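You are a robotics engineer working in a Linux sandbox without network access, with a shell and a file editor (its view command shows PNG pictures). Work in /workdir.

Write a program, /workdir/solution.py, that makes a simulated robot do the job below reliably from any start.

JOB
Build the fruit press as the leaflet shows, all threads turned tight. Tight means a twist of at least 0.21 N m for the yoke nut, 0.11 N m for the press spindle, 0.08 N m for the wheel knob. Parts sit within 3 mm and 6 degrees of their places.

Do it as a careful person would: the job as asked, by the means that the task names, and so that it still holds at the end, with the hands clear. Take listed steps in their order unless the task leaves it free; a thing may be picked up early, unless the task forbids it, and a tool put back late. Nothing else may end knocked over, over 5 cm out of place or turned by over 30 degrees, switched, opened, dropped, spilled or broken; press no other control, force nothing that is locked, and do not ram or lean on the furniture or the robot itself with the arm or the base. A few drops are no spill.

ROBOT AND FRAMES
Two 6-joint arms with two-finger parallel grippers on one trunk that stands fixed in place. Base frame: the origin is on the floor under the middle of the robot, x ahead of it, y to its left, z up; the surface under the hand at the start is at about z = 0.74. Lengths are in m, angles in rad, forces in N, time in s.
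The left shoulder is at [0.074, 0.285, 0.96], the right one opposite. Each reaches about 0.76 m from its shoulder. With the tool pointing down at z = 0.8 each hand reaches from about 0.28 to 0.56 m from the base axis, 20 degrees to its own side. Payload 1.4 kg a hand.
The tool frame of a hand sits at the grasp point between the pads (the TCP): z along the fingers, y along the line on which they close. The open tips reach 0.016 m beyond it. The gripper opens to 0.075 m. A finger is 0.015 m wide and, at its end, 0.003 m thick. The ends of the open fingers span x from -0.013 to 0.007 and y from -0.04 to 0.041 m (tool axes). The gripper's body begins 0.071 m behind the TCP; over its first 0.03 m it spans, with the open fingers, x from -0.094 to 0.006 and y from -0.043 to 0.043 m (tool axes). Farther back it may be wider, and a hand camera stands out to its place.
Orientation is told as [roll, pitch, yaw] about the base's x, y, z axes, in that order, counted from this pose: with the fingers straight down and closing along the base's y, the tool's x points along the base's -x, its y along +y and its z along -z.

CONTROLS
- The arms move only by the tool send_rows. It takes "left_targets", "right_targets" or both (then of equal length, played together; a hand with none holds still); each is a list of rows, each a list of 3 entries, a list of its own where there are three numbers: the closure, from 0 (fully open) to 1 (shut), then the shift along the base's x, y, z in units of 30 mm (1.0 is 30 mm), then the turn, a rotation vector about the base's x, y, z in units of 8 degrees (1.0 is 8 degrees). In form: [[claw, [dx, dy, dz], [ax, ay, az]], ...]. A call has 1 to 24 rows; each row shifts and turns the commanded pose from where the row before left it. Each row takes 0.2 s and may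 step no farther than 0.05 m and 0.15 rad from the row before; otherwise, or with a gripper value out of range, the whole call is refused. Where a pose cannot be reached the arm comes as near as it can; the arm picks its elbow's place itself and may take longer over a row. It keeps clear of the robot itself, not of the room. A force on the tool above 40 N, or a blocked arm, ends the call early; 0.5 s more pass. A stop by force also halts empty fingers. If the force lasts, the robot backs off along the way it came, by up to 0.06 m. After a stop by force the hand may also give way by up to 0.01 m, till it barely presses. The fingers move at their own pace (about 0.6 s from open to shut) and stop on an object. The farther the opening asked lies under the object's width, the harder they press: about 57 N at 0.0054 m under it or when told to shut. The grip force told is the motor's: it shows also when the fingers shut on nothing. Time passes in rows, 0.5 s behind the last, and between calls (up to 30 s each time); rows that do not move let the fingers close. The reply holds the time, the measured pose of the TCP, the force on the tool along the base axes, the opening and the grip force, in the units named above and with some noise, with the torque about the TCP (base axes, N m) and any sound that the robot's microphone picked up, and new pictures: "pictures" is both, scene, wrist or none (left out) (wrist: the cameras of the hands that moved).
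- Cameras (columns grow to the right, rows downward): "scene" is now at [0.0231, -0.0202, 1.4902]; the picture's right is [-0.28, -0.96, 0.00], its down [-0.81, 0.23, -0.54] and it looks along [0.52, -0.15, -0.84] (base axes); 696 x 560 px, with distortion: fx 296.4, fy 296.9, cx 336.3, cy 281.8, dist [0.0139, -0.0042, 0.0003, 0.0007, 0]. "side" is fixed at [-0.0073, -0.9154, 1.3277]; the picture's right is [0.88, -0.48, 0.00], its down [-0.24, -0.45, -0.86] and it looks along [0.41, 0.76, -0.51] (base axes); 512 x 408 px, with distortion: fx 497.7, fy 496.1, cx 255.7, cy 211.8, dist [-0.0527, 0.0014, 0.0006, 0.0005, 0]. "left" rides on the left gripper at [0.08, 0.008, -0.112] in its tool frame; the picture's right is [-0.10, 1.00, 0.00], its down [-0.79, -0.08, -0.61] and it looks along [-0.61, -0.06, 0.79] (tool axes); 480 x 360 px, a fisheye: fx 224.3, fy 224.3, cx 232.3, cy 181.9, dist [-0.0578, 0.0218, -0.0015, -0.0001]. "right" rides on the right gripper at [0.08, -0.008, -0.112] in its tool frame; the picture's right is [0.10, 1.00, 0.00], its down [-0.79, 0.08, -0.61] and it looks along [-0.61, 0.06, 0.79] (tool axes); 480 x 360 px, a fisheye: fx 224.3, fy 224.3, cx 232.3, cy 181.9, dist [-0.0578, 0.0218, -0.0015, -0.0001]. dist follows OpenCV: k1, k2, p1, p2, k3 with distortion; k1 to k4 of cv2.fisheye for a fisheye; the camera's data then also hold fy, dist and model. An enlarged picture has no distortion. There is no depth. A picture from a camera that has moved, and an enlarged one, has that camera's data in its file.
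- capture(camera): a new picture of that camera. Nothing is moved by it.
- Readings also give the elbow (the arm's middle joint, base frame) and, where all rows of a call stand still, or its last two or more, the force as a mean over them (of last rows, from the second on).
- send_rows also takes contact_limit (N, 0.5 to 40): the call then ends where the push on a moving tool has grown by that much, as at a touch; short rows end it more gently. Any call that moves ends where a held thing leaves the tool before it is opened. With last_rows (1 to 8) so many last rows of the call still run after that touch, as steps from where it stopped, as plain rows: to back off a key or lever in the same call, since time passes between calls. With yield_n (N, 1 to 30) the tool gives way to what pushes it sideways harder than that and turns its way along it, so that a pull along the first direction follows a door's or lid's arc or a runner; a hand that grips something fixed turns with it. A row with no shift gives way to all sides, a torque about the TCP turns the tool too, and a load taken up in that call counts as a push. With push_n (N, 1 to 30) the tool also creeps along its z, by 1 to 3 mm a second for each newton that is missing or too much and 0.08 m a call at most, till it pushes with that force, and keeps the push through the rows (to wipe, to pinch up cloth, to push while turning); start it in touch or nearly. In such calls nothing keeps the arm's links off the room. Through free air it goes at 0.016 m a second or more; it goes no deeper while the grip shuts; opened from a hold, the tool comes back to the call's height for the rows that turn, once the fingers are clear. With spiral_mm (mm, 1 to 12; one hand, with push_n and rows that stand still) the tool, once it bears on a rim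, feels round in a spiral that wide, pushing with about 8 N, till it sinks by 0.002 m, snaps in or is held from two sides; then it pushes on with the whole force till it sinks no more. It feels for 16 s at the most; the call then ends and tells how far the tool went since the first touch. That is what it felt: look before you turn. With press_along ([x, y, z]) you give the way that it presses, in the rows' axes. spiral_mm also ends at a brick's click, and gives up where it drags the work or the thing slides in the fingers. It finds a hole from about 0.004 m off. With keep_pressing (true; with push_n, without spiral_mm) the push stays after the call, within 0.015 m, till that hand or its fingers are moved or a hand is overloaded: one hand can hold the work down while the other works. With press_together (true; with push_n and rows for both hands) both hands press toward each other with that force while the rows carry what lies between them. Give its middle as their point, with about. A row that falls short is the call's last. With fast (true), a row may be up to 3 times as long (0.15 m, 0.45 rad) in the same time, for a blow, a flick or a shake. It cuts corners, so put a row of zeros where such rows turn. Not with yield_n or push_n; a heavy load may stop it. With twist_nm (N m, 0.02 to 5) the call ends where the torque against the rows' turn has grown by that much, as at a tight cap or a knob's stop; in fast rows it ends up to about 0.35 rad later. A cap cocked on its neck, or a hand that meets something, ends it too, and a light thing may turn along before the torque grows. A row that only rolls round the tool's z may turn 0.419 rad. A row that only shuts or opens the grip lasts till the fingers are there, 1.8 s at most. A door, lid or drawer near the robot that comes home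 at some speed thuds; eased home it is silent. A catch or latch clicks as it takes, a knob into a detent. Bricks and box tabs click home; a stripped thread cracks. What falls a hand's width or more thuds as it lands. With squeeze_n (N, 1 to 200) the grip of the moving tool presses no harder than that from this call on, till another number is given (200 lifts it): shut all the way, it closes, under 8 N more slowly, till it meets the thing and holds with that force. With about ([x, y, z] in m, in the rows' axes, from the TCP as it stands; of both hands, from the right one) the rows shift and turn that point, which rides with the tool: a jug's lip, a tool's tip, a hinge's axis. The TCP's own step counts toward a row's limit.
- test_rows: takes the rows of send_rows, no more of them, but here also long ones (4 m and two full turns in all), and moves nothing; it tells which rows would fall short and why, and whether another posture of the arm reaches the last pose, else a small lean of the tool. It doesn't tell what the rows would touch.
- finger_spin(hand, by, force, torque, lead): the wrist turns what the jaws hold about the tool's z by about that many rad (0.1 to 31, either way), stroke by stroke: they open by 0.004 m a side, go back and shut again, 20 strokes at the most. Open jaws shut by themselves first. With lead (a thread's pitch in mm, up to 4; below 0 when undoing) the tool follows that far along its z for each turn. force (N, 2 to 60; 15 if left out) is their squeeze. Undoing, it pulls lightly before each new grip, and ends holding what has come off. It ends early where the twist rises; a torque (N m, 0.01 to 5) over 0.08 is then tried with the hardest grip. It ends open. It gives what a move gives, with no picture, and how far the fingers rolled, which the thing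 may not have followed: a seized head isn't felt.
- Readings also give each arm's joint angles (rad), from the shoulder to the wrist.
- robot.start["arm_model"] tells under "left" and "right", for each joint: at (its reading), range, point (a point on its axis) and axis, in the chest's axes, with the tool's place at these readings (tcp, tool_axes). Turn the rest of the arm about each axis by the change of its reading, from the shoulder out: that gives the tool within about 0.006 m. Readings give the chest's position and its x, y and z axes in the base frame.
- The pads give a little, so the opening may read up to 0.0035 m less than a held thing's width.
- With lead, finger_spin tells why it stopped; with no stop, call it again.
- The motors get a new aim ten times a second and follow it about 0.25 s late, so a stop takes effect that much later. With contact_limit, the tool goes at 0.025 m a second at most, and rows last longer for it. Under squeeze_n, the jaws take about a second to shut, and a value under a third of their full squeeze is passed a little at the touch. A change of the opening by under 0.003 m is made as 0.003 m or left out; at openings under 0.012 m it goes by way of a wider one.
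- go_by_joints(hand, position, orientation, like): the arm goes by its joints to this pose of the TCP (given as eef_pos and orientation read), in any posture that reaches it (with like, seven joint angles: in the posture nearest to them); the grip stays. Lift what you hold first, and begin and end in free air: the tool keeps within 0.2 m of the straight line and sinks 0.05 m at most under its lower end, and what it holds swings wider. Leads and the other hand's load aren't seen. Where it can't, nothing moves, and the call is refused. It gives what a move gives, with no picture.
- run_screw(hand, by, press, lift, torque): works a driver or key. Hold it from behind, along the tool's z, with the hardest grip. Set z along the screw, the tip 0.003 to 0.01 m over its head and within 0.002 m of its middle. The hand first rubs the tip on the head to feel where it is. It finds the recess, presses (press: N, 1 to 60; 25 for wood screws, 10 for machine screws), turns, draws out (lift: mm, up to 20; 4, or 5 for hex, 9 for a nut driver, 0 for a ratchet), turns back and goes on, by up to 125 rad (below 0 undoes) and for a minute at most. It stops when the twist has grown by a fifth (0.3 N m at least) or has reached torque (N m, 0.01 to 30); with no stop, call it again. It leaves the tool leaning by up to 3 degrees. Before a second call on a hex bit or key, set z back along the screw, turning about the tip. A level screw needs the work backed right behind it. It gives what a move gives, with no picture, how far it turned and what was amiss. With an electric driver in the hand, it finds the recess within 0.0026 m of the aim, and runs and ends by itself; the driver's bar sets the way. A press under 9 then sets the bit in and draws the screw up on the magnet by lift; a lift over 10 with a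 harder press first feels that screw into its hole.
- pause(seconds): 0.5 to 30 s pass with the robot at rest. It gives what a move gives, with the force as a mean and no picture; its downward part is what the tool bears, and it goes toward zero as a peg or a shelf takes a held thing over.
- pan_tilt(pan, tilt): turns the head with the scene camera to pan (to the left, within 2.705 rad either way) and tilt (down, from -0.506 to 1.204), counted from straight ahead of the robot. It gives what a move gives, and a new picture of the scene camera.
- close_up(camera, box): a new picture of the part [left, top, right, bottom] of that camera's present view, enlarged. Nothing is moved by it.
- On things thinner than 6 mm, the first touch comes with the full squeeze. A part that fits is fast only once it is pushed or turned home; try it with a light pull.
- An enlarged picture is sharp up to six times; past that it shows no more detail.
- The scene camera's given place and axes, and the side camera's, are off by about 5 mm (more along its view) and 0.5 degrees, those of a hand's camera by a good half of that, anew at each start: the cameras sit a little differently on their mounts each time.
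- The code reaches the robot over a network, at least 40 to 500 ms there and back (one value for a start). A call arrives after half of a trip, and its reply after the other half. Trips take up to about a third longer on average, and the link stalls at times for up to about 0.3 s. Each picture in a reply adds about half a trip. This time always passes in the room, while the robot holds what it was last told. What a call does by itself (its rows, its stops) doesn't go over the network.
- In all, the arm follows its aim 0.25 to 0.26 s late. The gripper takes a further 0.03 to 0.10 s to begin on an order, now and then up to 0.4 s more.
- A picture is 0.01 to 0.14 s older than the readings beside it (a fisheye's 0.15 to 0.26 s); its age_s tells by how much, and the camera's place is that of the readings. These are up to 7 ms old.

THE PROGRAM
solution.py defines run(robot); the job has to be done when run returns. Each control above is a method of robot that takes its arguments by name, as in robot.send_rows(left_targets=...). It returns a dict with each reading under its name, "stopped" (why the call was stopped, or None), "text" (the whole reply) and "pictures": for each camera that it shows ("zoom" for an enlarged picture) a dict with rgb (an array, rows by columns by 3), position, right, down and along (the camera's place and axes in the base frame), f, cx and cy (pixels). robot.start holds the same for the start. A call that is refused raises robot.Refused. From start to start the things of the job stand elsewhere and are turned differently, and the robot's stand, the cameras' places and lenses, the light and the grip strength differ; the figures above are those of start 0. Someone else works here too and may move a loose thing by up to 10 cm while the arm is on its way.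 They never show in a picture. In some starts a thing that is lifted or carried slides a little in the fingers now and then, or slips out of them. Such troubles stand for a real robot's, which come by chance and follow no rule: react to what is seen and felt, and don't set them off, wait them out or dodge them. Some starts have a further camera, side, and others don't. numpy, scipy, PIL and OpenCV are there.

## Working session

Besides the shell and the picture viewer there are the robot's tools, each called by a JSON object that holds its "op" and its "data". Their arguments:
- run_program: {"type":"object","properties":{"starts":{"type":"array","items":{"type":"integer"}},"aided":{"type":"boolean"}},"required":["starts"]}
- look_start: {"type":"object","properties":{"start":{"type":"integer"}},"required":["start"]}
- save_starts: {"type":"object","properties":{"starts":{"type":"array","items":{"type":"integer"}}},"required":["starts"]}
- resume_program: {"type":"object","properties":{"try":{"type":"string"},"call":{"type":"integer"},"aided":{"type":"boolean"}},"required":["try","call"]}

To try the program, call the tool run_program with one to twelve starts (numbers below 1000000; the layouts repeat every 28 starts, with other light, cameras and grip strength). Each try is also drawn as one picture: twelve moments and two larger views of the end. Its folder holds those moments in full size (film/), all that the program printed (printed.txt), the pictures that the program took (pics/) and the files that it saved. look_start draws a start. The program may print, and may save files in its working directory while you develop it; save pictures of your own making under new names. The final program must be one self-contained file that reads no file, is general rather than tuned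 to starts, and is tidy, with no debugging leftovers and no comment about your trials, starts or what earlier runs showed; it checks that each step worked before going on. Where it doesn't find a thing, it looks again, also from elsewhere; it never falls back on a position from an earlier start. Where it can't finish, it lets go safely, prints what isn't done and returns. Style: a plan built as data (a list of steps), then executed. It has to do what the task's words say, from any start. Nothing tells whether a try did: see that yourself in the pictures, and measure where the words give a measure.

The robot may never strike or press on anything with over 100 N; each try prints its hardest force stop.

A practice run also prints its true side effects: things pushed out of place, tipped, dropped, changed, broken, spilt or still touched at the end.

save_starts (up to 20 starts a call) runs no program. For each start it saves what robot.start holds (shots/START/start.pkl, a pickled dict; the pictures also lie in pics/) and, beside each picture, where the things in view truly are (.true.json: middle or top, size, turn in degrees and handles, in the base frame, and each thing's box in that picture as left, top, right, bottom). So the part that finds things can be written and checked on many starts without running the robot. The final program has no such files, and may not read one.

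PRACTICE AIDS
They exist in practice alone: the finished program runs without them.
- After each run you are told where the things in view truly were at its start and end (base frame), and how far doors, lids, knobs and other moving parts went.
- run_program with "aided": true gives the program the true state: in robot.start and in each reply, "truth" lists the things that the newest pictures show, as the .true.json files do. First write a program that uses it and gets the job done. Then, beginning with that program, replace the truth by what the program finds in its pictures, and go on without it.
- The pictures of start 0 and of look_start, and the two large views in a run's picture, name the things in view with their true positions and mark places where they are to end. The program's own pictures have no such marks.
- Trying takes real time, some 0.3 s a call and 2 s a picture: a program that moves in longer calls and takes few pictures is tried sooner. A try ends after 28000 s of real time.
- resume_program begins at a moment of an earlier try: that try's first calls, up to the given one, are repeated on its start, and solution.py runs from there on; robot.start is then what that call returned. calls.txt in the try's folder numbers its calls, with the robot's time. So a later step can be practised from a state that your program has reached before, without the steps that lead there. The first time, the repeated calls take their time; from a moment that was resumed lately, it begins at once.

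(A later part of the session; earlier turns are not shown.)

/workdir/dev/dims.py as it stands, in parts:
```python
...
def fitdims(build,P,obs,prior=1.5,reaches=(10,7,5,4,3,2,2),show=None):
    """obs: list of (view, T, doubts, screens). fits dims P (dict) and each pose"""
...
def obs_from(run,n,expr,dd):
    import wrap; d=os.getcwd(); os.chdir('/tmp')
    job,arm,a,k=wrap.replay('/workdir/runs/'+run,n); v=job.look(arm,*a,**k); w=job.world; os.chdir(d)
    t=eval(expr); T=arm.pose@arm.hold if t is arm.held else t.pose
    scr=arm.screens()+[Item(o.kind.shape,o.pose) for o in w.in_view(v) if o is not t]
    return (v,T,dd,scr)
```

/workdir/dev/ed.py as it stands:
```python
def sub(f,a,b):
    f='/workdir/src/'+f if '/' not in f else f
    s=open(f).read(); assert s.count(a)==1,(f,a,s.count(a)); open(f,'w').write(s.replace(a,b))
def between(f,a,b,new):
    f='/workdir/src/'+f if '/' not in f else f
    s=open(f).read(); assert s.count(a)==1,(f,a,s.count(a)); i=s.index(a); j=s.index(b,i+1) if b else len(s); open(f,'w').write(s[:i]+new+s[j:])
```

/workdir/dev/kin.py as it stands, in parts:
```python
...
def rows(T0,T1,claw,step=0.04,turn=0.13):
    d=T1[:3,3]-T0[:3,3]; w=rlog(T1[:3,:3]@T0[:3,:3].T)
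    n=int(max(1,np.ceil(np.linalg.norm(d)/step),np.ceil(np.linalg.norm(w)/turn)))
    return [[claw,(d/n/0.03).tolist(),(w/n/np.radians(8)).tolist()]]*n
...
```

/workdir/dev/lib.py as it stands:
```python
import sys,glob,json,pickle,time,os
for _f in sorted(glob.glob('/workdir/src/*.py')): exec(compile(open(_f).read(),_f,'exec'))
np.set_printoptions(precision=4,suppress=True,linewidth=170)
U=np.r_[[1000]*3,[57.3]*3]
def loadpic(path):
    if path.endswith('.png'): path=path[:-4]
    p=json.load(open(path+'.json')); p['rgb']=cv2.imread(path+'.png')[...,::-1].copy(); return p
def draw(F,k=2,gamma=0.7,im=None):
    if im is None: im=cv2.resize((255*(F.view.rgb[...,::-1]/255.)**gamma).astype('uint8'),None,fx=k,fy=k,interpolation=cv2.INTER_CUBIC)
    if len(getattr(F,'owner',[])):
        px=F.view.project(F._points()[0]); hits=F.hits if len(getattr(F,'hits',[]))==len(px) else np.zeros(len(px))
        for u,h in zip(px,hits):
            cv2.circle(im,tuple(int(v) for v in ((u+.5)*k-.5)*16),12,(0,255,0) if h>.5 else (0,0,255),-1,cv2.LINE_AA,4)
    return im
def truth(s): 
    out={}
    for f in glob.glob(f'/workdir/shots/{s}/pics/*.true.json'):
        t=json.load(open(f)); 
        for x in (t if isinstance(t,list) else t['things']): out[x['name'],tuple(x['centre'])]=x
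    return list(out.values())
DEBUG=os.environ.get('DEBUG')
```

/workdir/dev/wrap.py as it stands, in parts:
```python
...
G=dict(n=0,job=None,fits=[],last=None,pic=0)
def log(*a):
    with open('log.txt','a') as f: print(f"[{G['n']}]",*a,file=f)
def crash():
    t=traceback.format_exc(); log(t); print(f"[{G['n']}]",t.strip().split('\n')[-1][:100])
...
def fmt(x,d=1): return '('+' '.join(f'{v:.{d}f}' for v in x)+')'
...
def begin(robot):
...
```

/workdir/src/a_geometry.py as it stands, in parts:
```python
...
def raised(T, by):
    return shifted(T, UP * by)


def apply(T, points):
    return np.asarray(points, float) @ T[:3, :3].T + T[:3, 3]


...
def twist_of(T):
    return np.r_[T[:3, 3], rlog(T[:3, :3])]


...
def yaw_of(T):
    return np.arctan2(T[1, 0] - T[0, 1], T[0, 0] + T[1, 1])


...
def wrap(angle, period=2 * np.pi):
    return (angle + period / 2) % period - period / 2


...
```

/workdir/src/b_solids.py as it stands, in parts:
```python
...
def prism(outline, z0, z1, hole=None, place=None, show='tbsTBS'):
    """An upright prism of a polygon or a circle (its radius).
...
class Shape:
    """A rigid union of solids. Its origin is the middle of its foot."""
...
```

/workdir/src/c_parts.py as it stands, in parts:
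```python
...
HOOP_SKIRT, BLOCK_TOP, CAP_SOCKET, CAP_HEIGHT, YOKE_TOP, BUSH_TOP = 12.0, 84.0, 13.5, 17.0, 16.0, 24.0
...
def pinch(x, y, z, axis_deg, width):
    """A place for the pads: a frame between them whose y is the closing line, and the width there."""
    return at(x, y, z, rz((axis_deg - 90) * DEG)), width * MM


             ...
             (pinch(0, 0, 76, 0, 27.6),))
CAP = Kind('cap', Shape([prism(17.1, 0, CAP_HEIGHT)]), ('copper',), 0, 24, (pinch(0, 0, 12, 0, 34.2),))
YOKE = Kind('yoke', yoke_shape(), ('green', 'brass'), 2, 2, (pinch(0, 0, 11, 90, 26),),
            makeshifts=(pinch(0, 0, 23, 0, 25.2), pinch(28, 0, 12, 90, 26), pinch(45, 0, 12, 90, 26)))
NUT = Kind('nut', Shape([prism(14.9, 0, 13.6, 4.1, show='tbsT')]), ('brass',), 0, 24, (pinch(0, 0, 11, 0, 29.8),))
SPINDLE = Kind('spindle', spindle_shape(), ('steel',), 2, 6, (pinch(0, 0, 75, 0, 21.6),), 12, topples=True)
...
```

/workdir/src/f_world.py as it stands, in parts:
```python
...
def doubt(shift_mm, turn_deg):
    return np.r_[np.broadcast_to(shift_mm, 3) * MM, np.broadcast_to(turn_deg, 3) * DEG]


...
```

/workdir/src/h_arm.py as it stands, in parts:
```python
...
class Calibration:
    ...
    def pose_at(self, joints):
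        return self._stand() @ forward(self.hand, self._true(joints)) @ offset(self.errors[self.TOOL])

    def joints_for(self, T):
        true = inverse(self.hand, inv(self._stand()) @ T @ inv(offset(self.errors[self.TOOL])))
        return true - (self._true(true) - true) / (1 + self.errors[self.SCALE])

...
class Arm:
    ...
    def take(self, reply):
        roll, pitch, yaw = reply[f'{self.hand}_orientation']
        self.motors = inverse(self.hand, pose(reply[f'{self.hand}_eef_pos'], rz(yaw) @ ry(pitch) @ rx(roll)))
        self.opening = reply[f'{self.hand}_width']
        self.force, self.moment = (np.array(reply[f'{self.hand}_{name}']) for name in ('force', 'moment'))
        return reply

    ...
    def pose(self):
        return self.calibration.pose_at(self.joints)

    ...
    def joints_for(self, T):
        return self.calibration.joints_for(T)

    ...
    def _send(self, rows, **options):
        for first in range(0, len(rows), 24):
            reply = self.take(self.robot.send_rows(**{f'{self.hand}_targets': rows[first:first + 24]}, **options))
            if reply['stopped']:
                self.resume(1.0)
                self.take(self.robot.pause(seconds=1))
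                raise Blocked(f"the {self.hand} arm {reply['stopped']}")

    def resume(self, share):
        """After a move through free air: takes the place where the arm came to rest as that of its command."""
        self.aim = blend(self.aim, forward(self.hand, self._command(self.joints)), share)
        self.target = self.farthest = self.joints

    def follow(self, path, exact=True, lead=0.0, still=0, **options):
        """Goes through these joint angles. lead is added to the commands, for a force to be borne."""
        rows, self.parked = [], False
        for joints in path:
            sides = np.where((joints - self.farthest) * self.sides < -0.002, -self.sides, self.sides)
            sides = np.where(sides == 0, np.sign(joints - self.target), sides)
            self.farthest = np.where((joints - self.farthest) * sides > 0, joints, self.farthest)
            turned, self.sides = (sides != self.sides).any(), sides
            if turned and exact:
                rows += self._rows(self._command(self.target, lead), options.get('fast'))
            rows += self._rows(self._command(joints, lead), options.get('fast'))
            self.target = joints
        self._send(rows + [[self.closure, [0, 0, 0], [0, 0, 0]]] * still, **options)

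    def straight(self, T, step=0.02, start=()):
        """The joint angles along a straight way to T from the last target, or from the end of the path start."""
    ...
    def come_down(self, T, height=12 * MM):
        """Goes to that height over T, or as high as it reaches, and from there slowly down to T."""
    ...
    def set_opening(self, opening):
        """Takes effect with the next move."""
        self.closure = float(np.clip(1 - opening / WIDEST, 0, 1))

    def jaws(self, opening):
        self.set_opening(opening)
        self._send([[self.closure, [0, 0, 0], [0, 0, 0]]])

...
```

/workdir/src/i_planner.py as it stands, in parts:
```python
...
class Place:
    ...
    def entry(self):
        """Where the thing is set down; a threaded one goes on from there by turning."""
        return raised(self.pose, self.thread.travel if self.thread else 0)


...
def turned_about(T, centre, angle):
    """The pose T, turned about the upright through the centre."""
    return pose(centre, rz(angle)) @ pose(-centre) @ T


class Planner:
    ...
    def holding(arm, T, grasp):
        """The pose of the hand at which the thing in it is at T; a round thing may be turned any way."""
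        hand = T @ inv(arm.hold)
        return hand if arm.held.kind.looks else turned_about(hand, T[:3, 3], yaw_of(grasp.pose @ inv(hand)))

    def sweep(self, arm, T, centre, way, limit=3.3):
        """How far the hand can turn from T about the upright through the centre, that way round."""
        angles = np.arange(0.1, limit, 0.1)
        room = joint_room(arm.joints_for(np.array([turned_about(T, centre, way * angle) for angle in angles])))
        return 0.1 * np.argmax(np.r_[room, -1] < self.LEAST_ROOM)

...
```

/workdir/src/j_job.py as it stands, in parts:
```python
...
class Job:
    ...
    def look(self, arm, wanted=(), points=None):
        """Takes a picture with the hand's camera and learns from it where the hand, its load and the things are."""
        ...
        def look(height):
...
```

View /workdir/v/a.jpg

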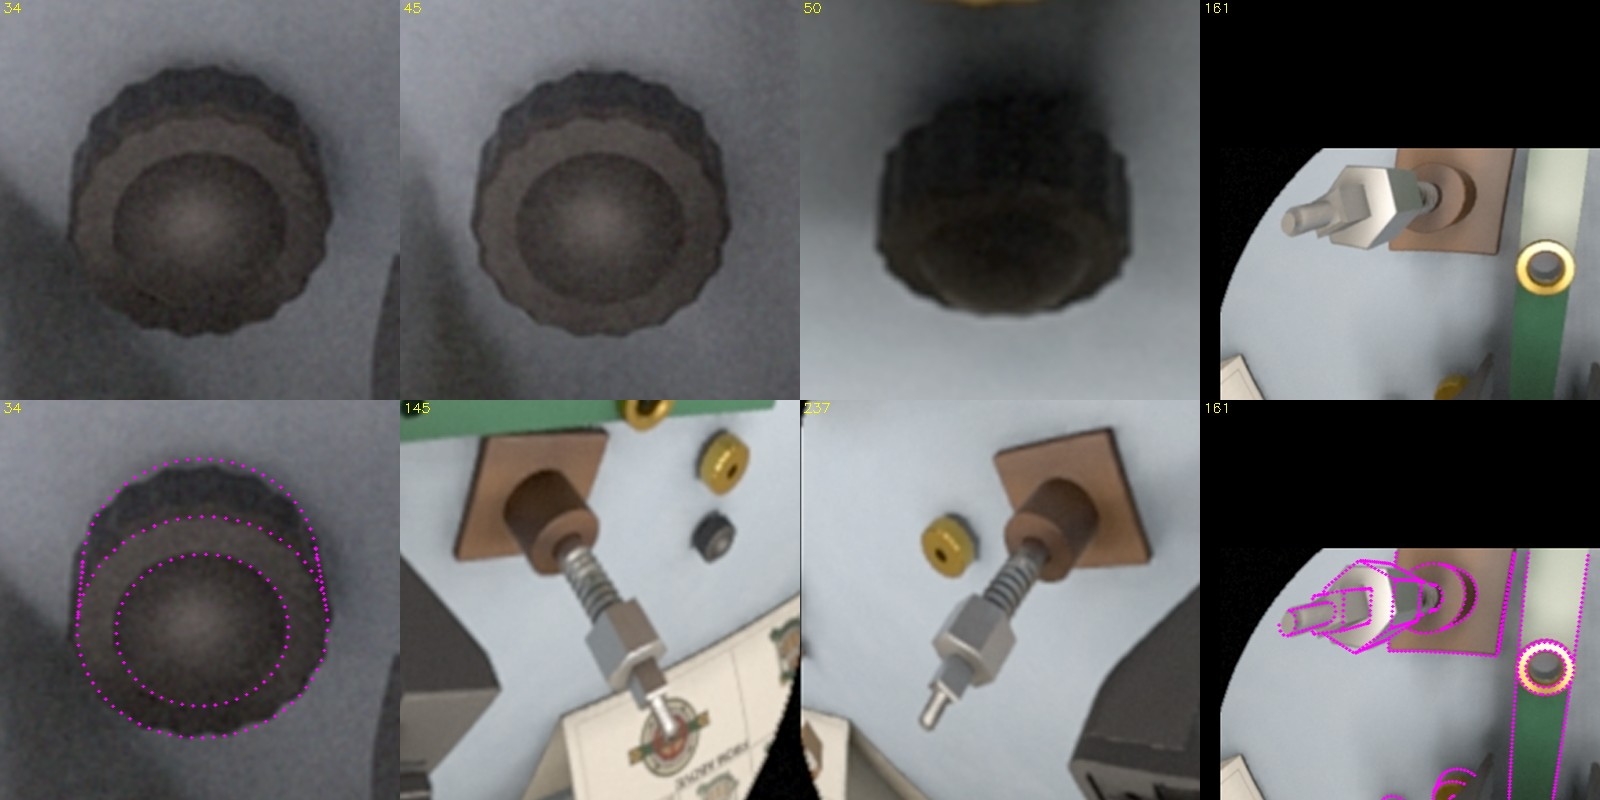

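```bash
cd /workdir/dev; export OMP_NUM_THREADS=1 OPENBLAS_NUM_THREADS=1; cat > q6.py <<'E'
from wrap import *
from dims import *
tb=doubt((2,2,.3),.2); hd=doubt((2,.5,2),(1,2,.1))
def build(R,h,r): return Shape([prism(R,0,h,r,show='tbsT')])
obs=[obs_from('018_start3',n,'w.nuts[0]',tb) for n in (237,238,240)]+[obs_from('018_start3',n,'w.nuts[0]',hd) for n in (246,248)]+[obs_from('020_start3',n,'w.nuts[0]',doubt(2,.5)) for n in (252,254)]
fitdims(build,dict(R=14.9,h=12,r=4.3),obs,prior=1.0,reaches=(6,5,4,4,4,4,4))
def build(R,h,r): return Shape([prism(R,0,h),prism(r,h-1,h,show='t')])
obs=[obs_from('018_start0',n,'w.knob',tb) for n in (19,33,34,45)]+[obs_from('018_start0',n,'w.knob',hd) for n in (41,)]+[obs_from('018_start3',50,'w.knob',tb)]
fitdims(build,dict(R=13,h=12,r=9),obs,prior=1.0,reaches=(6,5,4,4,4,4,4),show='/workdir/v/a.jpg')
E
grep "LOOK.*held" ../runs/018_start0/log.txt | head -5 | cut -c1-200;  python3 q6.py
```

```text
[25]  LOOK r corr (3.3 1.4 -0.4) (0.8 -0.2 -0.4) yoke:191/90/76 rack:176/84/26 holder:160/75/72 6:105/86/81 held 142/85/67 d(0.1 -0.0 -0.0 -0.5 0.4 0.0) 0.3s
[40]  LOOK r corr (1.9 0.9 -3.0) (0.2 -0.0 0.1) sieve:400/67/32 nut:123/62/58 held 132/47/37 d(0.0 0.0 0.0 0.0 0.0 -0.0) 0.2s
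[104]  LOOK r corr (1.2 -0.2 2.2) (0.1 -0.4 -0.1) base:777/75/72(0.7 -0.5 0.0) yoke:163/89/84 rack:156/82/79 5:50/38/22 held 2002/77/73 d(0.1 0.0 -3.8 0.4 -0.3 0.1) 0.4s
[107]  LOOK r corr (0.1 -0.2 0.1) (0.1 -0.0 0.0) base:1004/71/65(-0.0 -0.3 0.0) rack:123/81/76 yoke:89/89/88 5:47/33/19 held 2007/77/73 d(0.0 -0.0 -0.0 0.0 -0.0 0.0) 0.3s
[124]  LOOK r corr (0.3 -0.9 -0.2) (-0.3 -0.1 0.0) base:1624/78/74(-0.4 0.1 0.0) sieve:1145/78/74 block:142/88/79 yoke:126/89/75 held 188/79/77 d(0.1 -0.0 0.0 0.0 -0.7 0.6) 0.3s
R=15.0(0.0) h=11.6(0.1) r=4.4(0.0) [np.float32(0.83), np.float32(0.69), np.float32(0.65), np.float32(0.62), np.float32(0.6), np.float32(0.68), np.float32(0.63)]Traceback (most recent call last):
  File "/workdir/dev/q6.py", line 8, in <module>
    obs=[obs_from('018_start0',n,'w.knob',tb) for n in (19,33,34,45)]+[obs_from('018_start0',n,'w.knob',hd) for n in (41,)]+[obs_from('018_start3',50,'w.knob',tb)]
                                                                       ~~~~~~~~^^^^^^^^^^^^^^^^^^^^^^^^^^^^
  File "/workdir/dev/dims.py", line 34, in obs_from
    job,arm,a,k=wrap.replay('/workdir/runs/'+run,n); v=job.look(arm,*a,**k); w=job.world; os.chdir(d)
                ~~~~~~~~~~~^^^^^^^^^^^^^^^^^^^^^^^^
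  File "/workdir/dev/wrap.py", line 98, in replay
    job,_,(arm,a,k)=load(f'{d}/looks/{n:04d}.pkl',Replay(d,n)); G['job']=job; G['n']=n; return job,arm,a,k
                    ~~~~^^^^^^^^^^^^^^^^^^^^^^^^^^^^^^^^^^^^^^
  File "/workdir/dev/wrap.py", line 35, in load
    with gzip.open(k if '/' in k else f'/workdir/states/{k}.pkl','rb') as f: return P(f).load()
         ~~~~~~~~~^^^^^^^^^^^^^^^^^^^^^^^^^^^^^^^^^^^^^^^^^^^^^^^^^^^^
    binary_file = GzipFile(filename, gz_mode, compresslevel)
    fileobj = self.myfileobj = builtins.open(filename, mode or 'rb')
                               ~~~~~~~~~~~~~^^^^^^^^^^^^^^^^^^^^^^^^
FileNotFoundError: [Errno 2] No such file or directory: '/workdir/runs/018_start0/looks/0041.pkl'
```

```bash
cd /workdir/dev; export OMP_NUM_THREADS=1 OPENBLAS_NUM_THREADS=1; cat > q6.py <<'E'
from wrap import *
from dims import *
tb=doubt((2,2,.3),.2); hd=doubt((2,.5,2),(1,2,.1))
def build(R,h,r): return Shape([prism(R,0,h),prism(r,h-1,h,show='t')])
obs=[obs_from('018_start0',n,'w.knob',tb) for n in (19,33,34,45)]+[obs_from('018_start0',n,'w.knob',hd) for n in (40,)]+[obs_from('018_start3',50,'w.knob',tb)]
fitdims(build,dict(R=13,h=12,r=9),obs,prior=1.0,reaches=(6,5,4,4,4,4,4),show='/workdir/v/b.jpg')
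def build(R,h): return Shape([prism(R,0,h)])
obs=[obs_from('018_start3',n,'w.cap',tb) for n in (146,)]+[obs_from('018_start0',n,'w.cap',tb) for n in (19,)]+[obs_from('018_start3',n,'w.cap',hd) for n in (152,154,159)]
fitdims(build,dict(R=17.1,h=17),obs,prior=1.0,reaches=(6,5,4,3,2,2),show='/workdir/v/c.jpg')
a=[cv2.imread(f'/workdir/v/{x}.jpg') for x in 'bc']; cv2.imwrite('/workdir/v/a.jpg',cv2.resize(np.vstack([a[0],a[1]]),None,fx=.65,fy=.65))
E
python3 q6.py
```

```text
R=13.3(0.0) h=13.1(0.1) r=9.2(0.0) [np.float32(0.54), np.float32(0.6), np.float32(0.57), np.float32(0.62), np.float32(0.47), np.float32(0.37)]
R=17.2(0.0) h=17.1(0.1) [np.float32(0.84), np.float32(0.83), np.float32(0.83), np.float32(0.78), np.float32(0.71)]
```

View /workdir/v/a.jpg

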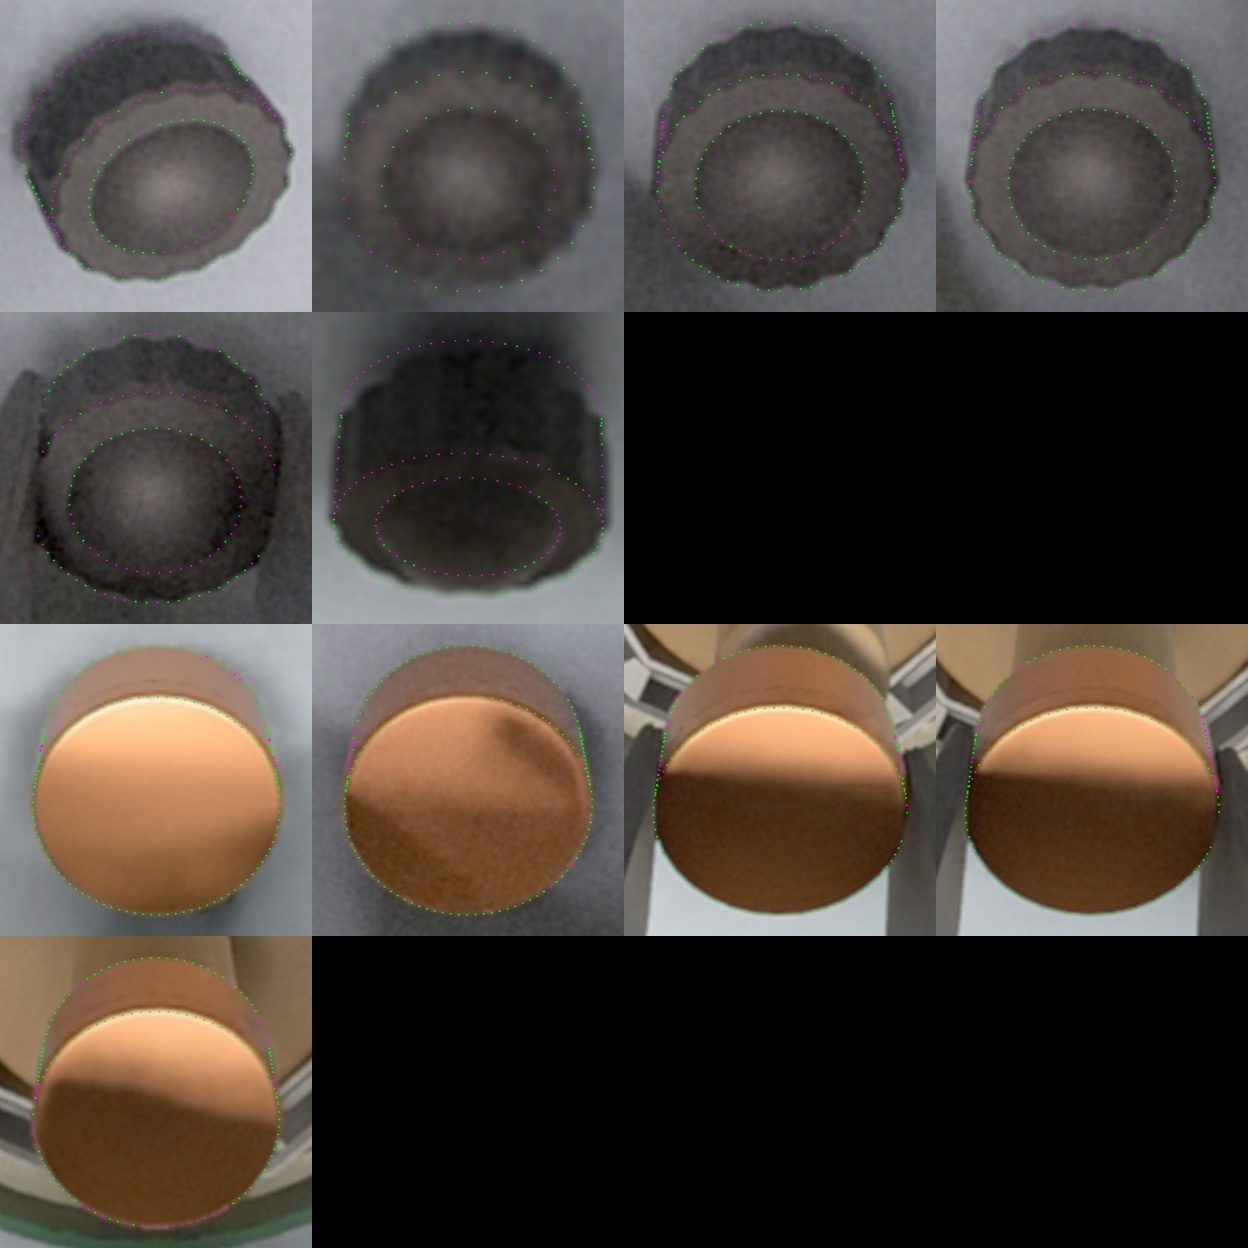

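```bash
cd /workdir/dev; export OMP_NUM_THREADS=1 OPENBLAS_NUM_THREADS=1; cat > q6.py <<'E'
from wrap import *
from dims import *
tb=doubt((2,2,.3),.2); hd=doubt((2,.5,2),(1,2,.1))
def build(R,h,r,z0,rb): return Shape([prism(R,z0,h),prism(r,h-1,h,show='t'),prism(rb,0,z0,show='bs')])
obs=[obs_from('018_start0',n,'w.knob',tb) for n in (19,33,34,45)]+[obs_from('018_start0',n,'w.knob',hd) for n in (40,)]+[obs_from('018_start3',50,'w.knob',tb)]
fitdims(build,dict(R=13.2,h=14,r=9,z0=4,rb=9),obs,prior=1.5,reaches=(6,5,4,4,4,4,4),show='/workdir/v/b.jpg')
E
python3 q6.py
python3 - <<'E'
from ed import *
sub('c_parts.py',"Shape([prism(14.9, 0, 13.6, 4.1, show='tbsT')])","Shape([prism(15, 0, 11.8, 4.3, show='tbsT')])")
sub('c_parts.py',"(pinch(0, 0, 11, 0, 29.8),)","(pinch(0, 0, 10, 0, 29.8),)")
sub('c_parts.py',"prism(17.1, 0, CAP_HEIGHT)","prism(17.2, 0, CAP_HEIGHT)")
sub('h_arm.py','''    def follow(self, path, exact=True, lead=0.0, still=0, **options):
        """Goes through these joint angles. lead is added to the commands, for a force to be borne."""
        rows, self.parked = [], False
''','''    def _rest(self):
        return [self.closure, [0, 0, 0], [0, 0, 0]]

    def follow(self, path, exact=True, lead=0.0, still=0, jaws=None, **options):
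        """Goes through these joint angles, after setting the jaws. lead is added to the commands, to bear a force."""
        rows, self.parked = [], False
        if jaws is not None:
            self.set_opening(jaws)
            rows.append(self._rest())
''')
sub('h_arm.py',"rows + [[self.closure, [0, 0, 0], [0, 0, 0]]] * still","rows + [self._rest()] * still")
sub('h_arm.py',"self._send([[self.closure, [0, 0, 0], [0, 0, 0]]])","self._send([self._rest()])")
E
cd ..; cat > solution.py <<'E'
import sys
sys.path.insert(0,'/workdir/dev')
from wrap import *
def run(robot):
    try:
        job,(arm,grasp,place)=begin(robot); R=arm.robot; w=job.world; nut=arm.held
        axis=place.pose[:3,3]; start=job.planner.holding(arm,place.entry,grasp); pitch=1.5*MM
        log('sweep',job.planner.sweep(arm,start,axis,-1))
        def path(a0,a1,z0,z1,step):
            n=int(abs(a1-a0)/step)+1
            return arm.joints_for(np.array([raised(turned_about(start,axis,-a),z) for a,z in zip(np.linspace(a0,a1,n+1)[1:],np.linspace(z0,z1,n+1)[1:])]))
        def where(t): log('   ',t,'nut',fmt(twist_of(inv(w.base.pose)@arm.pose@arm.hold)*U),'t',G['last']['time'])
        def see():
            T=place.pose.copy(); T[2,3]=(arm.pose@arm.hold)[2,3]; nut.put(T,w.base,doubt((.15,.15,1.5),.3)); arm.held=None
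            job.look(arm,[nut],np.vstack([apply(nut.pose,NUT.shape.skin),apply(raised(nut.pose,-.015),NUT.shape.skin)]))
            log('SEEN nut',fmt(twist_of(nut.local)*U),'yoke',fmt(twist_of(w.yoke.local)*U)); h=nut.local[2,3]-.158; nut.local=None; arm.held=nut; return h
        z=-4*MM
        for a0,a1 in ((0,np.pi/3),(np.pi/3,np.pi)):
            arm.follow(path(a0,a1,z,z,.13),exact=False); where('turned')
            arm.follow(arm.straight(raised(arm.calibration.pose_at(arm.target),.008),.004),still=1); where('pulled')
            arm.follow(arm.straight(raised(arm.calibration.pose_at(arm.target),-.008),.004),still=1); where('down')
        z=-2.5*MM; h=.012
        for k in range(22):
            arm.follow(path(np.pi,0,z,z,.41),exact=False,fast=True,jaws=.05,still=1); where('back')
            if k%3==0 or h<4*MM: h=see()
            if h<2*MM: break
            arm.follow(path(0,np.pi,z,z-pitch/2,.41),exact=False,fast=True,jaws=0); where(f'turned {k}'); z-=pitch/2; h-=pitch/2
        tight=0
        for k in range(6):
            a=0
            while a<np.pi-.01:
                s=np.pi/10 if not tight else .03
                try: arm.follow(path(a,a+s,z,z-pitch*s/6.28,.06),exact=False,jaws=0 if a==0 else None,**({} if tight else dict(twist_nm=.15)))
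                except Blocked as e:
                    tight=1; where('blocked'); a=wrap(yaw_of(start)-yaw_of(arm.pose)-1.5)+1.5; continue
                a+=s; z-=pitch*s/6.28; where(f'a {a:.2f}')
                if abs(arm.moment[2])>.2: tight=1
                if abs(arm.moment[2])>1.6 or 'crack' in G['last']['text']: return
            arm.follow(path(np.pi,0,z,z,.41),exact=False,fast=True,jaws=.05,still=1); see()
    except Exception: crash()
E
```

```text
R=13.1(0.1) h=15.9(0.5) r=9.0(0.0) z0=3.2(0.5) rb=9.7(0.7) [np.float32(0.54), np.float32(0.58), np.float32(0.58), np.float32(0.64), np.float32(0.52), np.float32(0.37)]
```

{"op": "resume_program", "data": {"try": "018_start3", "call": 250}}

```text
start 3: the program ran to its end; ended at 1364 s after 695 calls; force stops 0; side effects: none; picture: runs/021_start3/film.png
truly, at the start (base frame, m): press base middle [0.52, -0.077, 0.826], turned -108.0 degrees; sieve base middle [0.502, 0.156, 0.749], turned -109.0 degrees; beech stave middle [0.323, -0.235, 0.786], turned -17.0 degrees; beech stave middle [0.307, -0.288, 0.786], turned -17.0 degrees; beech stave middle [0.291, -0.341, 0.786], turned -17.0 degrees; beech stave middle [0.275, -0.393, 0.786], turned -17.0 degrees; beech stave middle [0.259, -0.446, 0.786], turned -17.0 degrees; beech stave middle [0.376, -0.252, 0.786], turned -17.0 degrees; beech stave middle [0.36, -0.304, 0.786], turned -17.0 degrees; beech stave middle [0.344, -0.357, 0.786], turned -17.0 degrees; beech stave middle [0.328, -0.41, 0.786], turned -17.0 degrees; beech stave middle [0.313, -0.462, 0.786], turned -17.0 degrees; top hoop middle [0.753, 0.199, 0.747], turned -138.0 degrees; press block middle [0.579, -0.389, 0.782], turned 125.0 degrees; thrust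 cap middle [0.341, -0.133, 0.748], turned -67.0 degrees; press yoke middle [0.425, -0.323, 0.752], turned -106.0 degrees
truly, at the end (base frame, m): press base middle [0.398, 0.0, 0.826], turned -98.0 degrees; sieve base middle [0.4, 0.018, 0.779], turned -135.0 degrees; beech stave middle [0.323, -0.235, 0.786], turned -17.0 degrees; beech stave middle [0.307, -0.288, 0.786], turned -17.0 degrees; beech stave middle [0.291, -0.341, 0.786], turned -17.0 degrees; beech stave middle [0.275, -0.393, 0.786], turned -17.0 degrees; beech stave middle [0.259, -0.446, 0.786], turned -17.0 degrees; beech stave middle [0.376, -0.251, 0.786], turned -17.0 degrees; beech stave middle [0.348, -0.345, 0.775], turned -16.0 degrees; beech stave middle [0.332, -0.397, 0.774], turned -17.0 degrees; beech stave middle [0.315, -0.453, 0.773], turned -17.0 degrees; beech stave middle [0.296, -0.515, 0.756], turned -17.0 degrees; top hoop middle [0.753, 0.199, 0.747], turned -138.0 degrees; press block middle [0.403, 0.012, 0.814], turned -161.0 degrees; thrust cap middle [0.404, 0.007, 0.851], turned -114.0 degrees; press yoke middle [0.409, -0.002, 0.901], turned 82.0 degrees
```

```bash
cd /workdir; grep -v "back nut\|LOOK" runs/021_start3/log.txt | cut -c1-130 | head -150
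```

```text
[0] nearest state (0.0, -18, '8cd8158067e1')
[250] resumed (0.02 -0.11 0.21 0.60 0.34 0.15)
[250] resumed (0.04 -0.00 -0.02 0.02 0.00 -0.04)
[250] sweep 3.2
[251]  r rows9 z192 lag (0.2 2.0 0.8) (0.1 0.0 -0.2) F (-2 1 -1) M (0.03 0.02 0.02) w28.4
[251]     turned nut (-92.2 0.3 168.8 0.1 -0.0 -60.3) t 515.0
[252]  r rows6 z202 lag (0.5 0.1 2.6) (-0.5 -0.3 -0.3) F (-0 0 -2) M (0.05 0.01 0.00) w28.4
[252]     pulled nut (-94.1 -0.6 178.6 -0.6 0.1 -60.4) t 517.1
[253]  r rows6 z195 lag (1.0 -1.6 3.3) (-0.6 -0.2 -0.6) F (0 0 5) M (0.04 0.02 0.02) w28.4
[253]     down nut (-95.6 -1.5 171.2 -0.6 0.3 -60.7) t 519.1
[254]  r rows17 z195 lag (2.0 -1.0 3.1) (-0.2 0.4 -0.1) F (0 -1 -1) M (0.00 0.00 0.04) w28.4
[254]     turned nut (-94.7 -2.1 171.1 0.5 -0.5 179.9) t 523.4
[255]  r rows4 z203 lag (1.5 -1.8 3.2) (-0.4 0.5 -0.5) F (1 0 -1) M (0.03 -0.01 0.05) w28.4
[255]     pulled nut (-95.7 -1.8 179.2 0.8 -0.6 179.4) t 525.0
[256]  r rows6 z195 lag (1.1 -2.4 3.4) (-0.6 0.7 -0.7) F (1 0 5) M (-0.02 0.02 0.04) w28.4
[256]     down nut (-96.4 -1.6 171.4 1.3 -0.8 179.2) t 527.1
[257] TEXT None heard: thud
[257]  r rows10 z196 lag (-1.5 -1.4 2.7) (0.0 0.0 -0.2) F (-0 -0 -1) M (-0.04 -0.02 0.00) w50.4
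[258] SEEN nut (-94.2 0.0 172.2 0.0 0.0 180.0) yoke (-0.7 0.7 141.7 -1.1 0.1 -179.7)
[259]  r rows9 z196 lag (2.4 -0.5 3.8) (-0.2 0.3 -0.0) F (3 1 1) M (0.03 0.01 -0.01) w0.0
[259]     turned 0 nut (-94.2 -2.2 172.6 0.4 -0.4 179.9) t 534.2
[260]  r rows10 z196 lag (-3.1 -0.5 3.4) (-0.1 0.0 -0.4) F (2 0 1) M (-0.06 0.03 -0.05) w50.2
[261]  r rows9 z195 lag (1.8 -0.1 3.0) (-0.3 0.4 -0.2) F (3 1 0) M (0.01 0.02 -0.01) w0.0
[261]     turned 1 nut (-94.0 -1.5 171.0 0.7 -0.4 179.7) t 540.6
[262]  r rows10 z195 lag (-1.1 -0.5 3.7) (0.1 -0.1 -0.2) F (2 0 0) M (-0.01 -0.01 -0.05) w49.5
[263]  r rows9 z194 lag (2.6 -0.7 3.1) (-0.4 0.3 -0.1) F (3 1 1) M (0.00 0.02 0.03) w0.0
[263]     turned 2 nut (-94.4 -2.5 170.3 0.7 -0.4 179.8) t 547.0
[264]  r rows10 z195 lag (-1.3 0.1 3.6) (0.0 -0.1 -0.3) F (2 1 -1) M (-0.05 -0.01 -0.03) w50.2
[265] SEEN nut (-94.2 0.0 170.9 0.0 0.0 180.0) yoke (-0.7 0.8 141.6 -0.8 0.2 -179.7)
[266]  r rows9 z194 lag (0.8 -1.2 3.7) (-0.3 0.3 -0.1) F (3 0 0) M (-0.01 -0.01 -0.02) w0.0
[266]     turned 3 nut (-95.4 -0.9 170.2 0.6 -0.4 179.9) t 554.0
[267]  r rows10 z194 lag (-1.6 -1.0 3.7) (0.2 -0.2 -0.3) F (1 1 0) M (-0.06 -0.02 0.02) w49.7
[268]  r rows9 z192 lag (1.6 -0.4 3.0) (-0.2 0.2 -0.0) F (2 2 1) M (0.04 -0.01 0.03) w0.0
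[268]     turned 4 nut (-94.4 -1.5 168.7 0.4 -0.3 180.0) t 560.2
[269]  r rows10 z193 lag (-1.7 -0.6 4.0) (-0.0 0.0 -0.3) F (2 2 0) M (-0.03 -0.05 -0.03) w50.2
[270]  r rows9 z192 lag (1.8 -1.0 3.4) (-0.1 0.3 -0.5) F (3 2 0) M (-0.05 0.07 0.02) w0.0
[270]     turned 5 nut (-94.9 -1.8 168.4 0.3 -0.4 179.5) t 566.8
[271]  r rows10 z192 lag (-1.8 -1.8 3.0) (0.0 -0.1 -0.2) F (2 1 0) M (0.01 0.03 -0.02) w50.2
[272] SEEN nut (-94.2 0.0 168.0 0.0 0.0 180.0) yoke (-0.6 0.8 141.5 -0.6 0.3 -179.8)
[273]  r rows9 z191 lag (-0.7 -0.1 3.3) (-0.1 0.4 -0.0) F (2 1 1) M (-0.01 0.03 0.02) w0.0
[273]     turned 6 nut (-94.7 1.0 167.5 0.4 -0.6 179.9) t 574.0
[274]  r rows10 z192 lag (-2.5 -0.6 3.9) (0.2 -0.1 -0.0) F (3 2 1) M (-0.04 -0.02 -0.02) w49.7
[275]  r rows9 z190 lag (0.7 -0.5 3.2) (-0.2 0.3 0.1) F (2 0 1) M (-0.02 -0.03 0.01) w0.0
[275]     turned 7 nut (-94.7 -0.5 166.7 -0.5 0.4 -180.0) t 580.5
[276]  r rows10 z191 lag (-2.7 0.4 3.6) (0.3 -0.1 -0.1) F (2 1 0) M (0.00 -0.02 -0.05) w50.2
[277]  r rows9 z190 lag (1.6 -1.1 3.4) (-0.1 0.3 -0.1) F (2 1 1) M (0.03 0.02 0.02) w0.0
[277]     turned 8 nut (-95.0 -1.6 166.1 0.3 -0.4 179.8) t 586.9
[278]  r rows10 z190 lag (-3.7 -0.5 3.8) (0.0 -0.1 -0.0) F (1 -0 -1) M (0.05 0.00 0.01) w50.4
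[279] SEEN nut (-94.2 -0.0 166.6 0.0 0.0 180.0) yoke (-0.6 0.8 141.4 -0.3 0.3 -179.8)
[280]  r rows9 z189 lag (1.3 0.2 2.9) (-0.1 0.4 -0.1) F (2 0 0) M (-0.01 0.00 0.00) w0.0
[280]     turned 9 nut (-93.9 -0.9 164.9 0.3 -0.6 179.9) t 594.0
[281]  r rows10 z189 lag (-2.8 0.2 3.5) (0.2 -0.2 -0.3) F (2 1 1) M (0.02 0.02 -0.04) w49.5
[282]  r rows9 z188 lag (0.5 -0.2 2.6) (-0.3 0.3 -0.4) F (1 -0 1) M (0.02 0.06 0.02) w0.0
[282]     turned 10 nut (-94.6 -0.3 163.8 0.6 -0.4 179.6) t 600.4
[283]  r rows10 z188 lag (-2.7 -1.2 3.5) (0.2 -0.2 -0.3) F (2 1 0) M (0.02 0.01 -0.04) w50.4
[284]  r rows9 z187 lag (0.7 -0.0 2.9) (-0.3 0.4 -0.2) F (3 1 1) M (0.02 0.00 0.03) w0.0
[284]     turned 11 nut (-94.4 -0.4 163.4 0.7 -0.4 179.8) t 606.8
[285]  r rows10 z187 lag (-3.7 -0.2 3.0) (-0.2 -0.2 -0.3) F (3 1 1) M (-0.03 -0.02 -0.02) w49.7
[286] SEEN nut (-94.2 -0.0 163.5 0.0 0.0 180.0) yoke (-0.6 0.8 141.3 -0.1 0.4 -179.9)
[287]  r rows9 z186 lag (1.1 -0.1 3.0) (-0.3 0.5 -0.1) F (2 2 2) M (0.01 -0.02 0.03) w0.0
[287]     turned 12 nut (-94.3 -0.8 162.7 0.6 -0.6 179.9) t 613.8
[288]  r rows10 z186 lag (-3.2 -0.2 3.0) (-0.2 -0.0 -0.3) F (2 1 0) M (0.00 -0.03 -0.05) w50.2
[289]  r rows9 z187 lag (-0.0 -0.7 3.8) (-0.1 0.5 -0.1) F (3 1 3) M (-0.01 0.06 0.05) w0.0
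[289]     turned 13 nut (-95.2 0.1 162.8 0.4 -0.6 179.9) t 620.1
[290]  r rows10 z186 lag (-3.1 -0.1 3.2) (-0.0 -0.1 -0.0) F (2 1 1) M (0.00 -0.05 -0.04) w49.7
[291] SEEN nut (-94.2 0.0 162.2 0.0 0.0 180.0) yoke (-0.5 0.8 141.2 0.1 0.5 -179.9)
[292]  r rows9 z186 lag (0.7 -0.1 4.5) (-0.2 0.3 -0.2) F (-1 1 1) M (0.02 -0.02 0.04) w0.0
[292]     turned 14 nut (-94.4 -0.4 162.8 0.4 -0.4 179.8) t 627.3
[293]  r rows10 z186 lag (-2.8 1.4 3.7) (0.2 -0.2 -0.0) F (-1 1 0) M (-0.02 -0.02 0.00) w50.2
[294] SEEN nut (-94.2 0.0 161.9 0.0 0.0 180.0) yoke (-0.5 0.7 141.2 0.3 0.5 -180.0)
[295]  r rows9 z184 lag (-0.8 1.9 3.1) (-0.0 0.3 0.9) F (2 1 0) M (-0.02 0.00 0.11) w7.3
[295]     turned 15 nut (-92.9 1.5 160.6 -0.2 0.4 -179.1) t 634.6
[296]  r rows10 z184 lag (-3.4 -0.3 2.8) (-0.1 -0.0 -0.1) F (3 1 0) M (-0.04 0.00 -0.03) w50.4
[297] SEEN nut (-94.2 -0.0 160.3 0.0 0.0 180.0) yoke (-0.5 0.6 141.2 0.4 0.6 -180.0)
[298]  r rows9 z183 lag (-0.5 0.7 2.9) (0.0 0.4 0.9) F (3 2 2) M (-0.05 0.03 0.17) w7.3
[298]     turned 16 nut (-93.9 0.9 159.6 -0.2 0.5 -179.1) t 641.7
[299]  r rows10 z183 lag (-4.7 -0.2 2.9) (0.1 -0.0 -0.0) F (3 1 1) M (-0.02 -0.02 0.02) w49.5
[300] SEEN nut (-94.2 -0.0 159.7 0.0 0.0 180.0) yoke (-0.5 0.5 141.1 0.6 0.6 -180.0)
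[301] TEXT stopped in row 4 (right hand): the torque grew by the amount asked; the commanded pose is now the measured one stopped 
[302]     blocked nut (-90.9 3.2 159.6 -0.3 -0.4 -1.7) t 649.9
[303]  r rows1 z183 lag (-1.1 3.1 2.5) (0.2 -0.3 1.3) F (-1 2 1) M (-0.04 -0.02 0.10) w7.0
[303]     a 0.06 nut (-91.7 2.1 159.3 -0.3 -0.3 -2.1) t 651.0
[304]  r rows1 z183 lag (-1.2 3.1 2.6) (0.2 -0.4 2.4) F (-1 1 2) M (-0.05 0.01 0.21) w7.0
[304]     a 0.09 nut (-91.7 2.2 159.3 -0.3 -0.4 -2.7) t 652.1
[305]  r rows1 z183 lag (-1.1 3.1 2.6) (0.2 -0.5 2.7) F (-1 -1 -0) M (-0.01 0.02 0.26) w7.0
[305]     a 0.12 nut (-91.7 2.1 159.4 -0.4 -0.4 -4.1) t 653.2
[306]  r rows1 z183 lag (-1.2 3.2 2.6) (0.4 -0.8 2.4) F (-1 -2 1) M (-0.04 0.07 0.22) w7.0
[306]     a 0.15 nut (-91.5 2.1 159.4 -0.6 -0.6 -6.1) t 654.3
[307]  r rows1 z183 lag (-1.1 3.2 2.6) (0.3 -0.7 2.7) F (-2 -1 -0) M (-0.07 0.03 0.23) w7.0
[307]     a 0.18 nut (-91.6 2.1 159.3 -0.5 -0.6 -7.5) t 655.3
[308]  r rows1 z183 lag (-1.1 3.1 2.6) (0.4 -0.6 2.4) F (-3 0 -1) M (-0.05 0.00 0.17) w7.0
[308]     a 0.21 nut (-91.6 2.0 159.3 -0.4 -0.6 -9.6) t 656.4
[309]  r rows1 z183 lag (-1.0 2.8 2.7) (0.5 -0.6 2.5) F (-1 0 0) M (-0.06 -0.03 0.14) w7.0
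[309]     a 0.24 nut (-91.9 1.9 159.4 -0.4 -0.6 -11.2) t 657.5
[310]  r rows1 z183 lag (-0.8 2.7 2.7) (0.5 -0.8 2.3) F (-3 -0 -0) M (-0.01 -0.01 0.10) w7.0
[310]     a 0.27 nut (-92.0 1.6 159.4 -0.6 -0.8 -13.1) t 658.7
[311]  r rows1 z183 lag (-0.8 2.6 2.7) (0.5 -0.8 2.2) F (-1 -0 -0) M (-0.04 0.06 0.15) w7.0
[311]     a 0.30 nut (-92.0 1.6 159.4 -0.5 -0.8 -14.9) t 659.8
[312]  r rows1 z183 lag (-0.5 2.5 2.8) (0.3 -0.8 2.2) F (1 1 1) M (0.00 0.10 0.16) w7.0
[312]     a 0.33 nut (-92.1 1.3 159.4 -0.6 -0.7 -16.7) t 660.8
[313]  r rows1 z183 lag (-0.8 2.6 2.5) (0.5 -0.7 2.4) F (-2 -0 0) M (-0.06 0.01 0.12) w7.0
[313]     a 0.36 nut (-92.1 1.6 159.2 -0.4 -0.7 -18.1) t 661.9
[314]  r rows1 z183 lag (-0.5 2.4 2.5) (0.4 -0.8 2.0) F (-1 0 -0) M (0.01 0.09 0.13) w7.0
[314]     a 0.39 nut (-92.1 1.3 159.1 -0.5 -0.7 -20.3) t 662.9
[315]  r rows1 z183 lag (-0.7 2.4 2.6) (0.5 -0.8 2.2) F (-1 0 -1) M (-0.04 0.04 0.12) w7.0
[315]     a 0.42 nut (-92.2 1.5 159.2 -0.5 -0.8 -21.7) t 664.0
[316]  r rows1 z183 lag (-0.6 2.2 2.6) (0.3 -0.9 1.7) F (-1 0 0) M (0.01 0.05 0.11) w6.8
[316]     a 0.45 nut (-92.3 1.3 159.2 -0.7 -0.7 -24.0) t 665.1
[317]  r rows1 z183 lag (-0.8 1.9 2.6) (0.2 -0.9 1.7) F (-3 -0 1) M (0.02 0.07 0.13) w7.0
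[317]     a 0.48 nut (-92.7 1.3 159.2 -0.7 -0.6 -25.8) t 666.4
[318]  r rows1 z183 lag (-0.7 2.0 2.5) (0.1 -1.0 1.9) F (-2 0 -0) M (0.01 0.01 0.12) w7.0
[318]     a 0.51 nut (-92.6 1.2 159.2 -0.8 -0.6 -27.2) t 667.4
[319]  r rows1 z183 lag (-0.7 1.8 2.6) (0.1 -1.0 1.9) F (-2 0 -0) M (0.01 0.01 0.15) w7.0
[319]     a 0.54 nut (-92.8 1.2 159.2 -0.9 -0.6 -29.0) t 668.5
[320]  r rows1 z183 lag (-0.6 1.9 2.5) (0.0 -1.1 2.4) F (-1 0 -0) M (-0.02 -0.02 0.19) w7.0
[320]     a 0.57 nut (-92.7 1.1 159.1 -0.9 -0.6 -30.2) t 669.6
[321]  r rows1 z183 lag (-0.5 1.8 2.5) (-0.2 -0.7 2.4) F (0 2 1) M (-0.04 0.00 0.14) w7.0
[321]     a 0.60 nut (-92.8 1.1 159.1 -0.7 -0.2 -31.9) t 670.7
[322]  r rows1 z183 lag (-0.6 1.7 2.6) (-0.3 -0.7 2.7) F (-0 -1 0) M (-0.01 0.03 0.16) w7.0
[322]     a 0.63 nut (-93.0 1.2 159.2 -0.8 -0.2 -33.3) t 671.7
[323]  r rows1 z183 lag (-0.4 1.6 2.5) (-0.3 -0.8 2.7) F (-3 -0 0) M (0.02 0.14 0.23) w7.0
[323]     a 0.66 nut (-93.0 1.0 159.1 -0.9 -0.2 -35.0) t 672.9
[324]  r rows1 z183 lag (-0.4 1.8 2.6) (-0.3 -0.9 2.8) F (-1 1 1) M (-0.02 0.06 0.23) w7.0
[324]     a 0.69 nut (-92.8 1.0 159.2 -0.9 -0.3 -36.7) t 674.0
[325]  r rows1 z183 lag (-0.5 1.7 2.5) (-0.4 -1.0 2.5) F (-2 0 1) M (-0.01 0.03 0.22) w7.0
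[325]     a 0.72 nut (-93.0 1.0 159.1 -1.0 -0.3 -38.7) t 675.1
[326]  r rows1 z183 lag (-0.6 1.5 2.5) (-0.5 -1.0 2.2) F (-4 -2 -0) M (-0.03 -0.06 0.14) w7.0
[326]     a 0.75 nut (-93.2 1.1 159.1 -1.1 -0.3 -40.7) t 676.3
[327]  r rows1 z183 lag (-0.6 1.6 2.6) (-0.5 -1.0 2.0) F (-1 -1 0) M (0.04 0.10 0.15) w7.0
[327]     a 0.78 nut (-93.1 1.0 159.2 -1.1 -0.2 -42.6) t 677.3
[328]  r rows1 z183 lag (-0.8 1.3 2.7) (-0.6 -0.7 2.3) F (-3 -0 0) M (0.02 0.05 0.14) w7.0
[328]     a 0.81 nut (-93.5 1.2 159.2 -1.0 0.0 -44.1) t 678.3
[329]  r rows1 z183 lag (-0.8 1.2 2.6) (-0.6 -0.8 2.0) F (-3 -0 1) M (0.00 -0.02 0.14) w7.0
[329]     a 0.84 nut (-93.6 1.1 159.1 -1.0 -0.0 -46.1) t 679.5
[330]  r rows1 z183 lag (-0.9 1.1 2.6) (-0.8 -0.9 2.0) F (-2 -0 0) M (-0.02 0.07 0.16) w7.0
[330]     a 0.87 nut (-93.7 1.1 159.2 -1.2 -0.0 -47.8) t 680.6
[331]  r rows1 z183 lag (-0.8 1.0 2.7) (-0.7 -0.8 1.8) F (-0 0 3) M (0.02 0.08 0.13) w7.0
[331]     a 0.90 nut (-93.7 1.1 159.2 -1.0 -0.0 -49.7) t 681.7
[332]  r rows1 z183 lag (-1.0 1.1 2.6) (-0.9 -0.8 1.6) F (-3 0 1) M (-0.01 -0.03 0.06) w7.0
[332]     a 0.93 nut (-93.7 1.3 159.1 -1.2 0.1 -51.6) t 682.7
[333]  r rows1 z183 lag (-1.0 1.2 2.5) (-0.7 -0.8 1.8) F (-2 0 -0) M (-0.02 0.04 0.09) w7.0
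[333]     a 0.96 nut (-93.6 1.3 159.0 -1.1 -0.0 -53.1) t 683.7
[334]  r rows1 z183 lag (-1.0 1.2 2.5) (-1.0 -0.7 1.6) F (-2 1 2) M (0.02 0.04 0.10) w7.0
[334]     a 0.99 nut (-93.7 1.3 159.0 -1.2 0.3 -55.1) t 684.8
[335]  r rows1 z183 lag (-1.1 1.2 2.6) (-1.1 -0.8 1.8) F (-2 0 1) M (0.01 0.06 0.12) w7.0
[335]     a 1.02 nut (-93.7 1.4 159.1 -1.4 0.2 -56.6) t 686.0
[336]  r rows1 z183 lag (-1.1 1.1 2.5) (-0.9 -0.5 2.0) F (-2 0 -0) M (-0.03 -0.02 0.12) w7.0
[336]     a 1.05 nut (-93.8 1.5 159.0 -1.1 0.3 -58.1) t 687.0
[337]  r rows1 z183 lag (-1.1 1.3 2.5) (-0.9 -0.7 2.2) F (-1 0 1) M (-0.01 0.05 0.15) w7.0
[337]     a 1.08 nut (-93.6 1.4 159.0 -1.2 0.1 -59.6) t 688.1
```

```bash
cd /workdir
cat > solution.py <<'E'
import sys
sys.path.insert(0,'/workdir/dev')
from wrap import *
def run(robot):
    try:
        job,(arm,grasp,place)=begin(robot); R=arm.robot; w=job.world; nut=arm.held
        def over(z,x=0,y=0): return job.planner.holding(arm,place.entry@at(x,y,z),grasp)
        def where(t): log('AT',t,fmt(twist_of(inv(place.entry)@arm.pose@arm.hold)*U),'t',G['last']['time'])
        arm.come_down(over(5)); arm.resume(.7); where('hover')
        job.look(arm,[w.base],apply(place.entry,NUT.shape.skin)); where('looked')
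        for x,y in ((2,0),(0,2),(-2,0),(0,-2)):
            arm.come_down(over(2,x,y)); arm.resume(.5); where(f'start {x} {y}')
            arm.take(R.send_rows(right_targets=[arm._rest()]*2,push_n=5,spiral_mm=4)); where('spiral'); log('AT F',arm.force)
            arm.resume(1); arm.follow(arm.straight(raised(arm.pose,.012),.004),still=1); arm.resume(1)
        arm.come_down(over(5)); arm.resume(.7)
        for x,y in itertools.product((-1.2,0,1.2),(-1.8,-.6,.6,1.8)):
            arm.come_down(over(-7,x,y),.016); where(f'peck {x} {y}')
    except Exception: crash()
E
```

```text
(no output)
```

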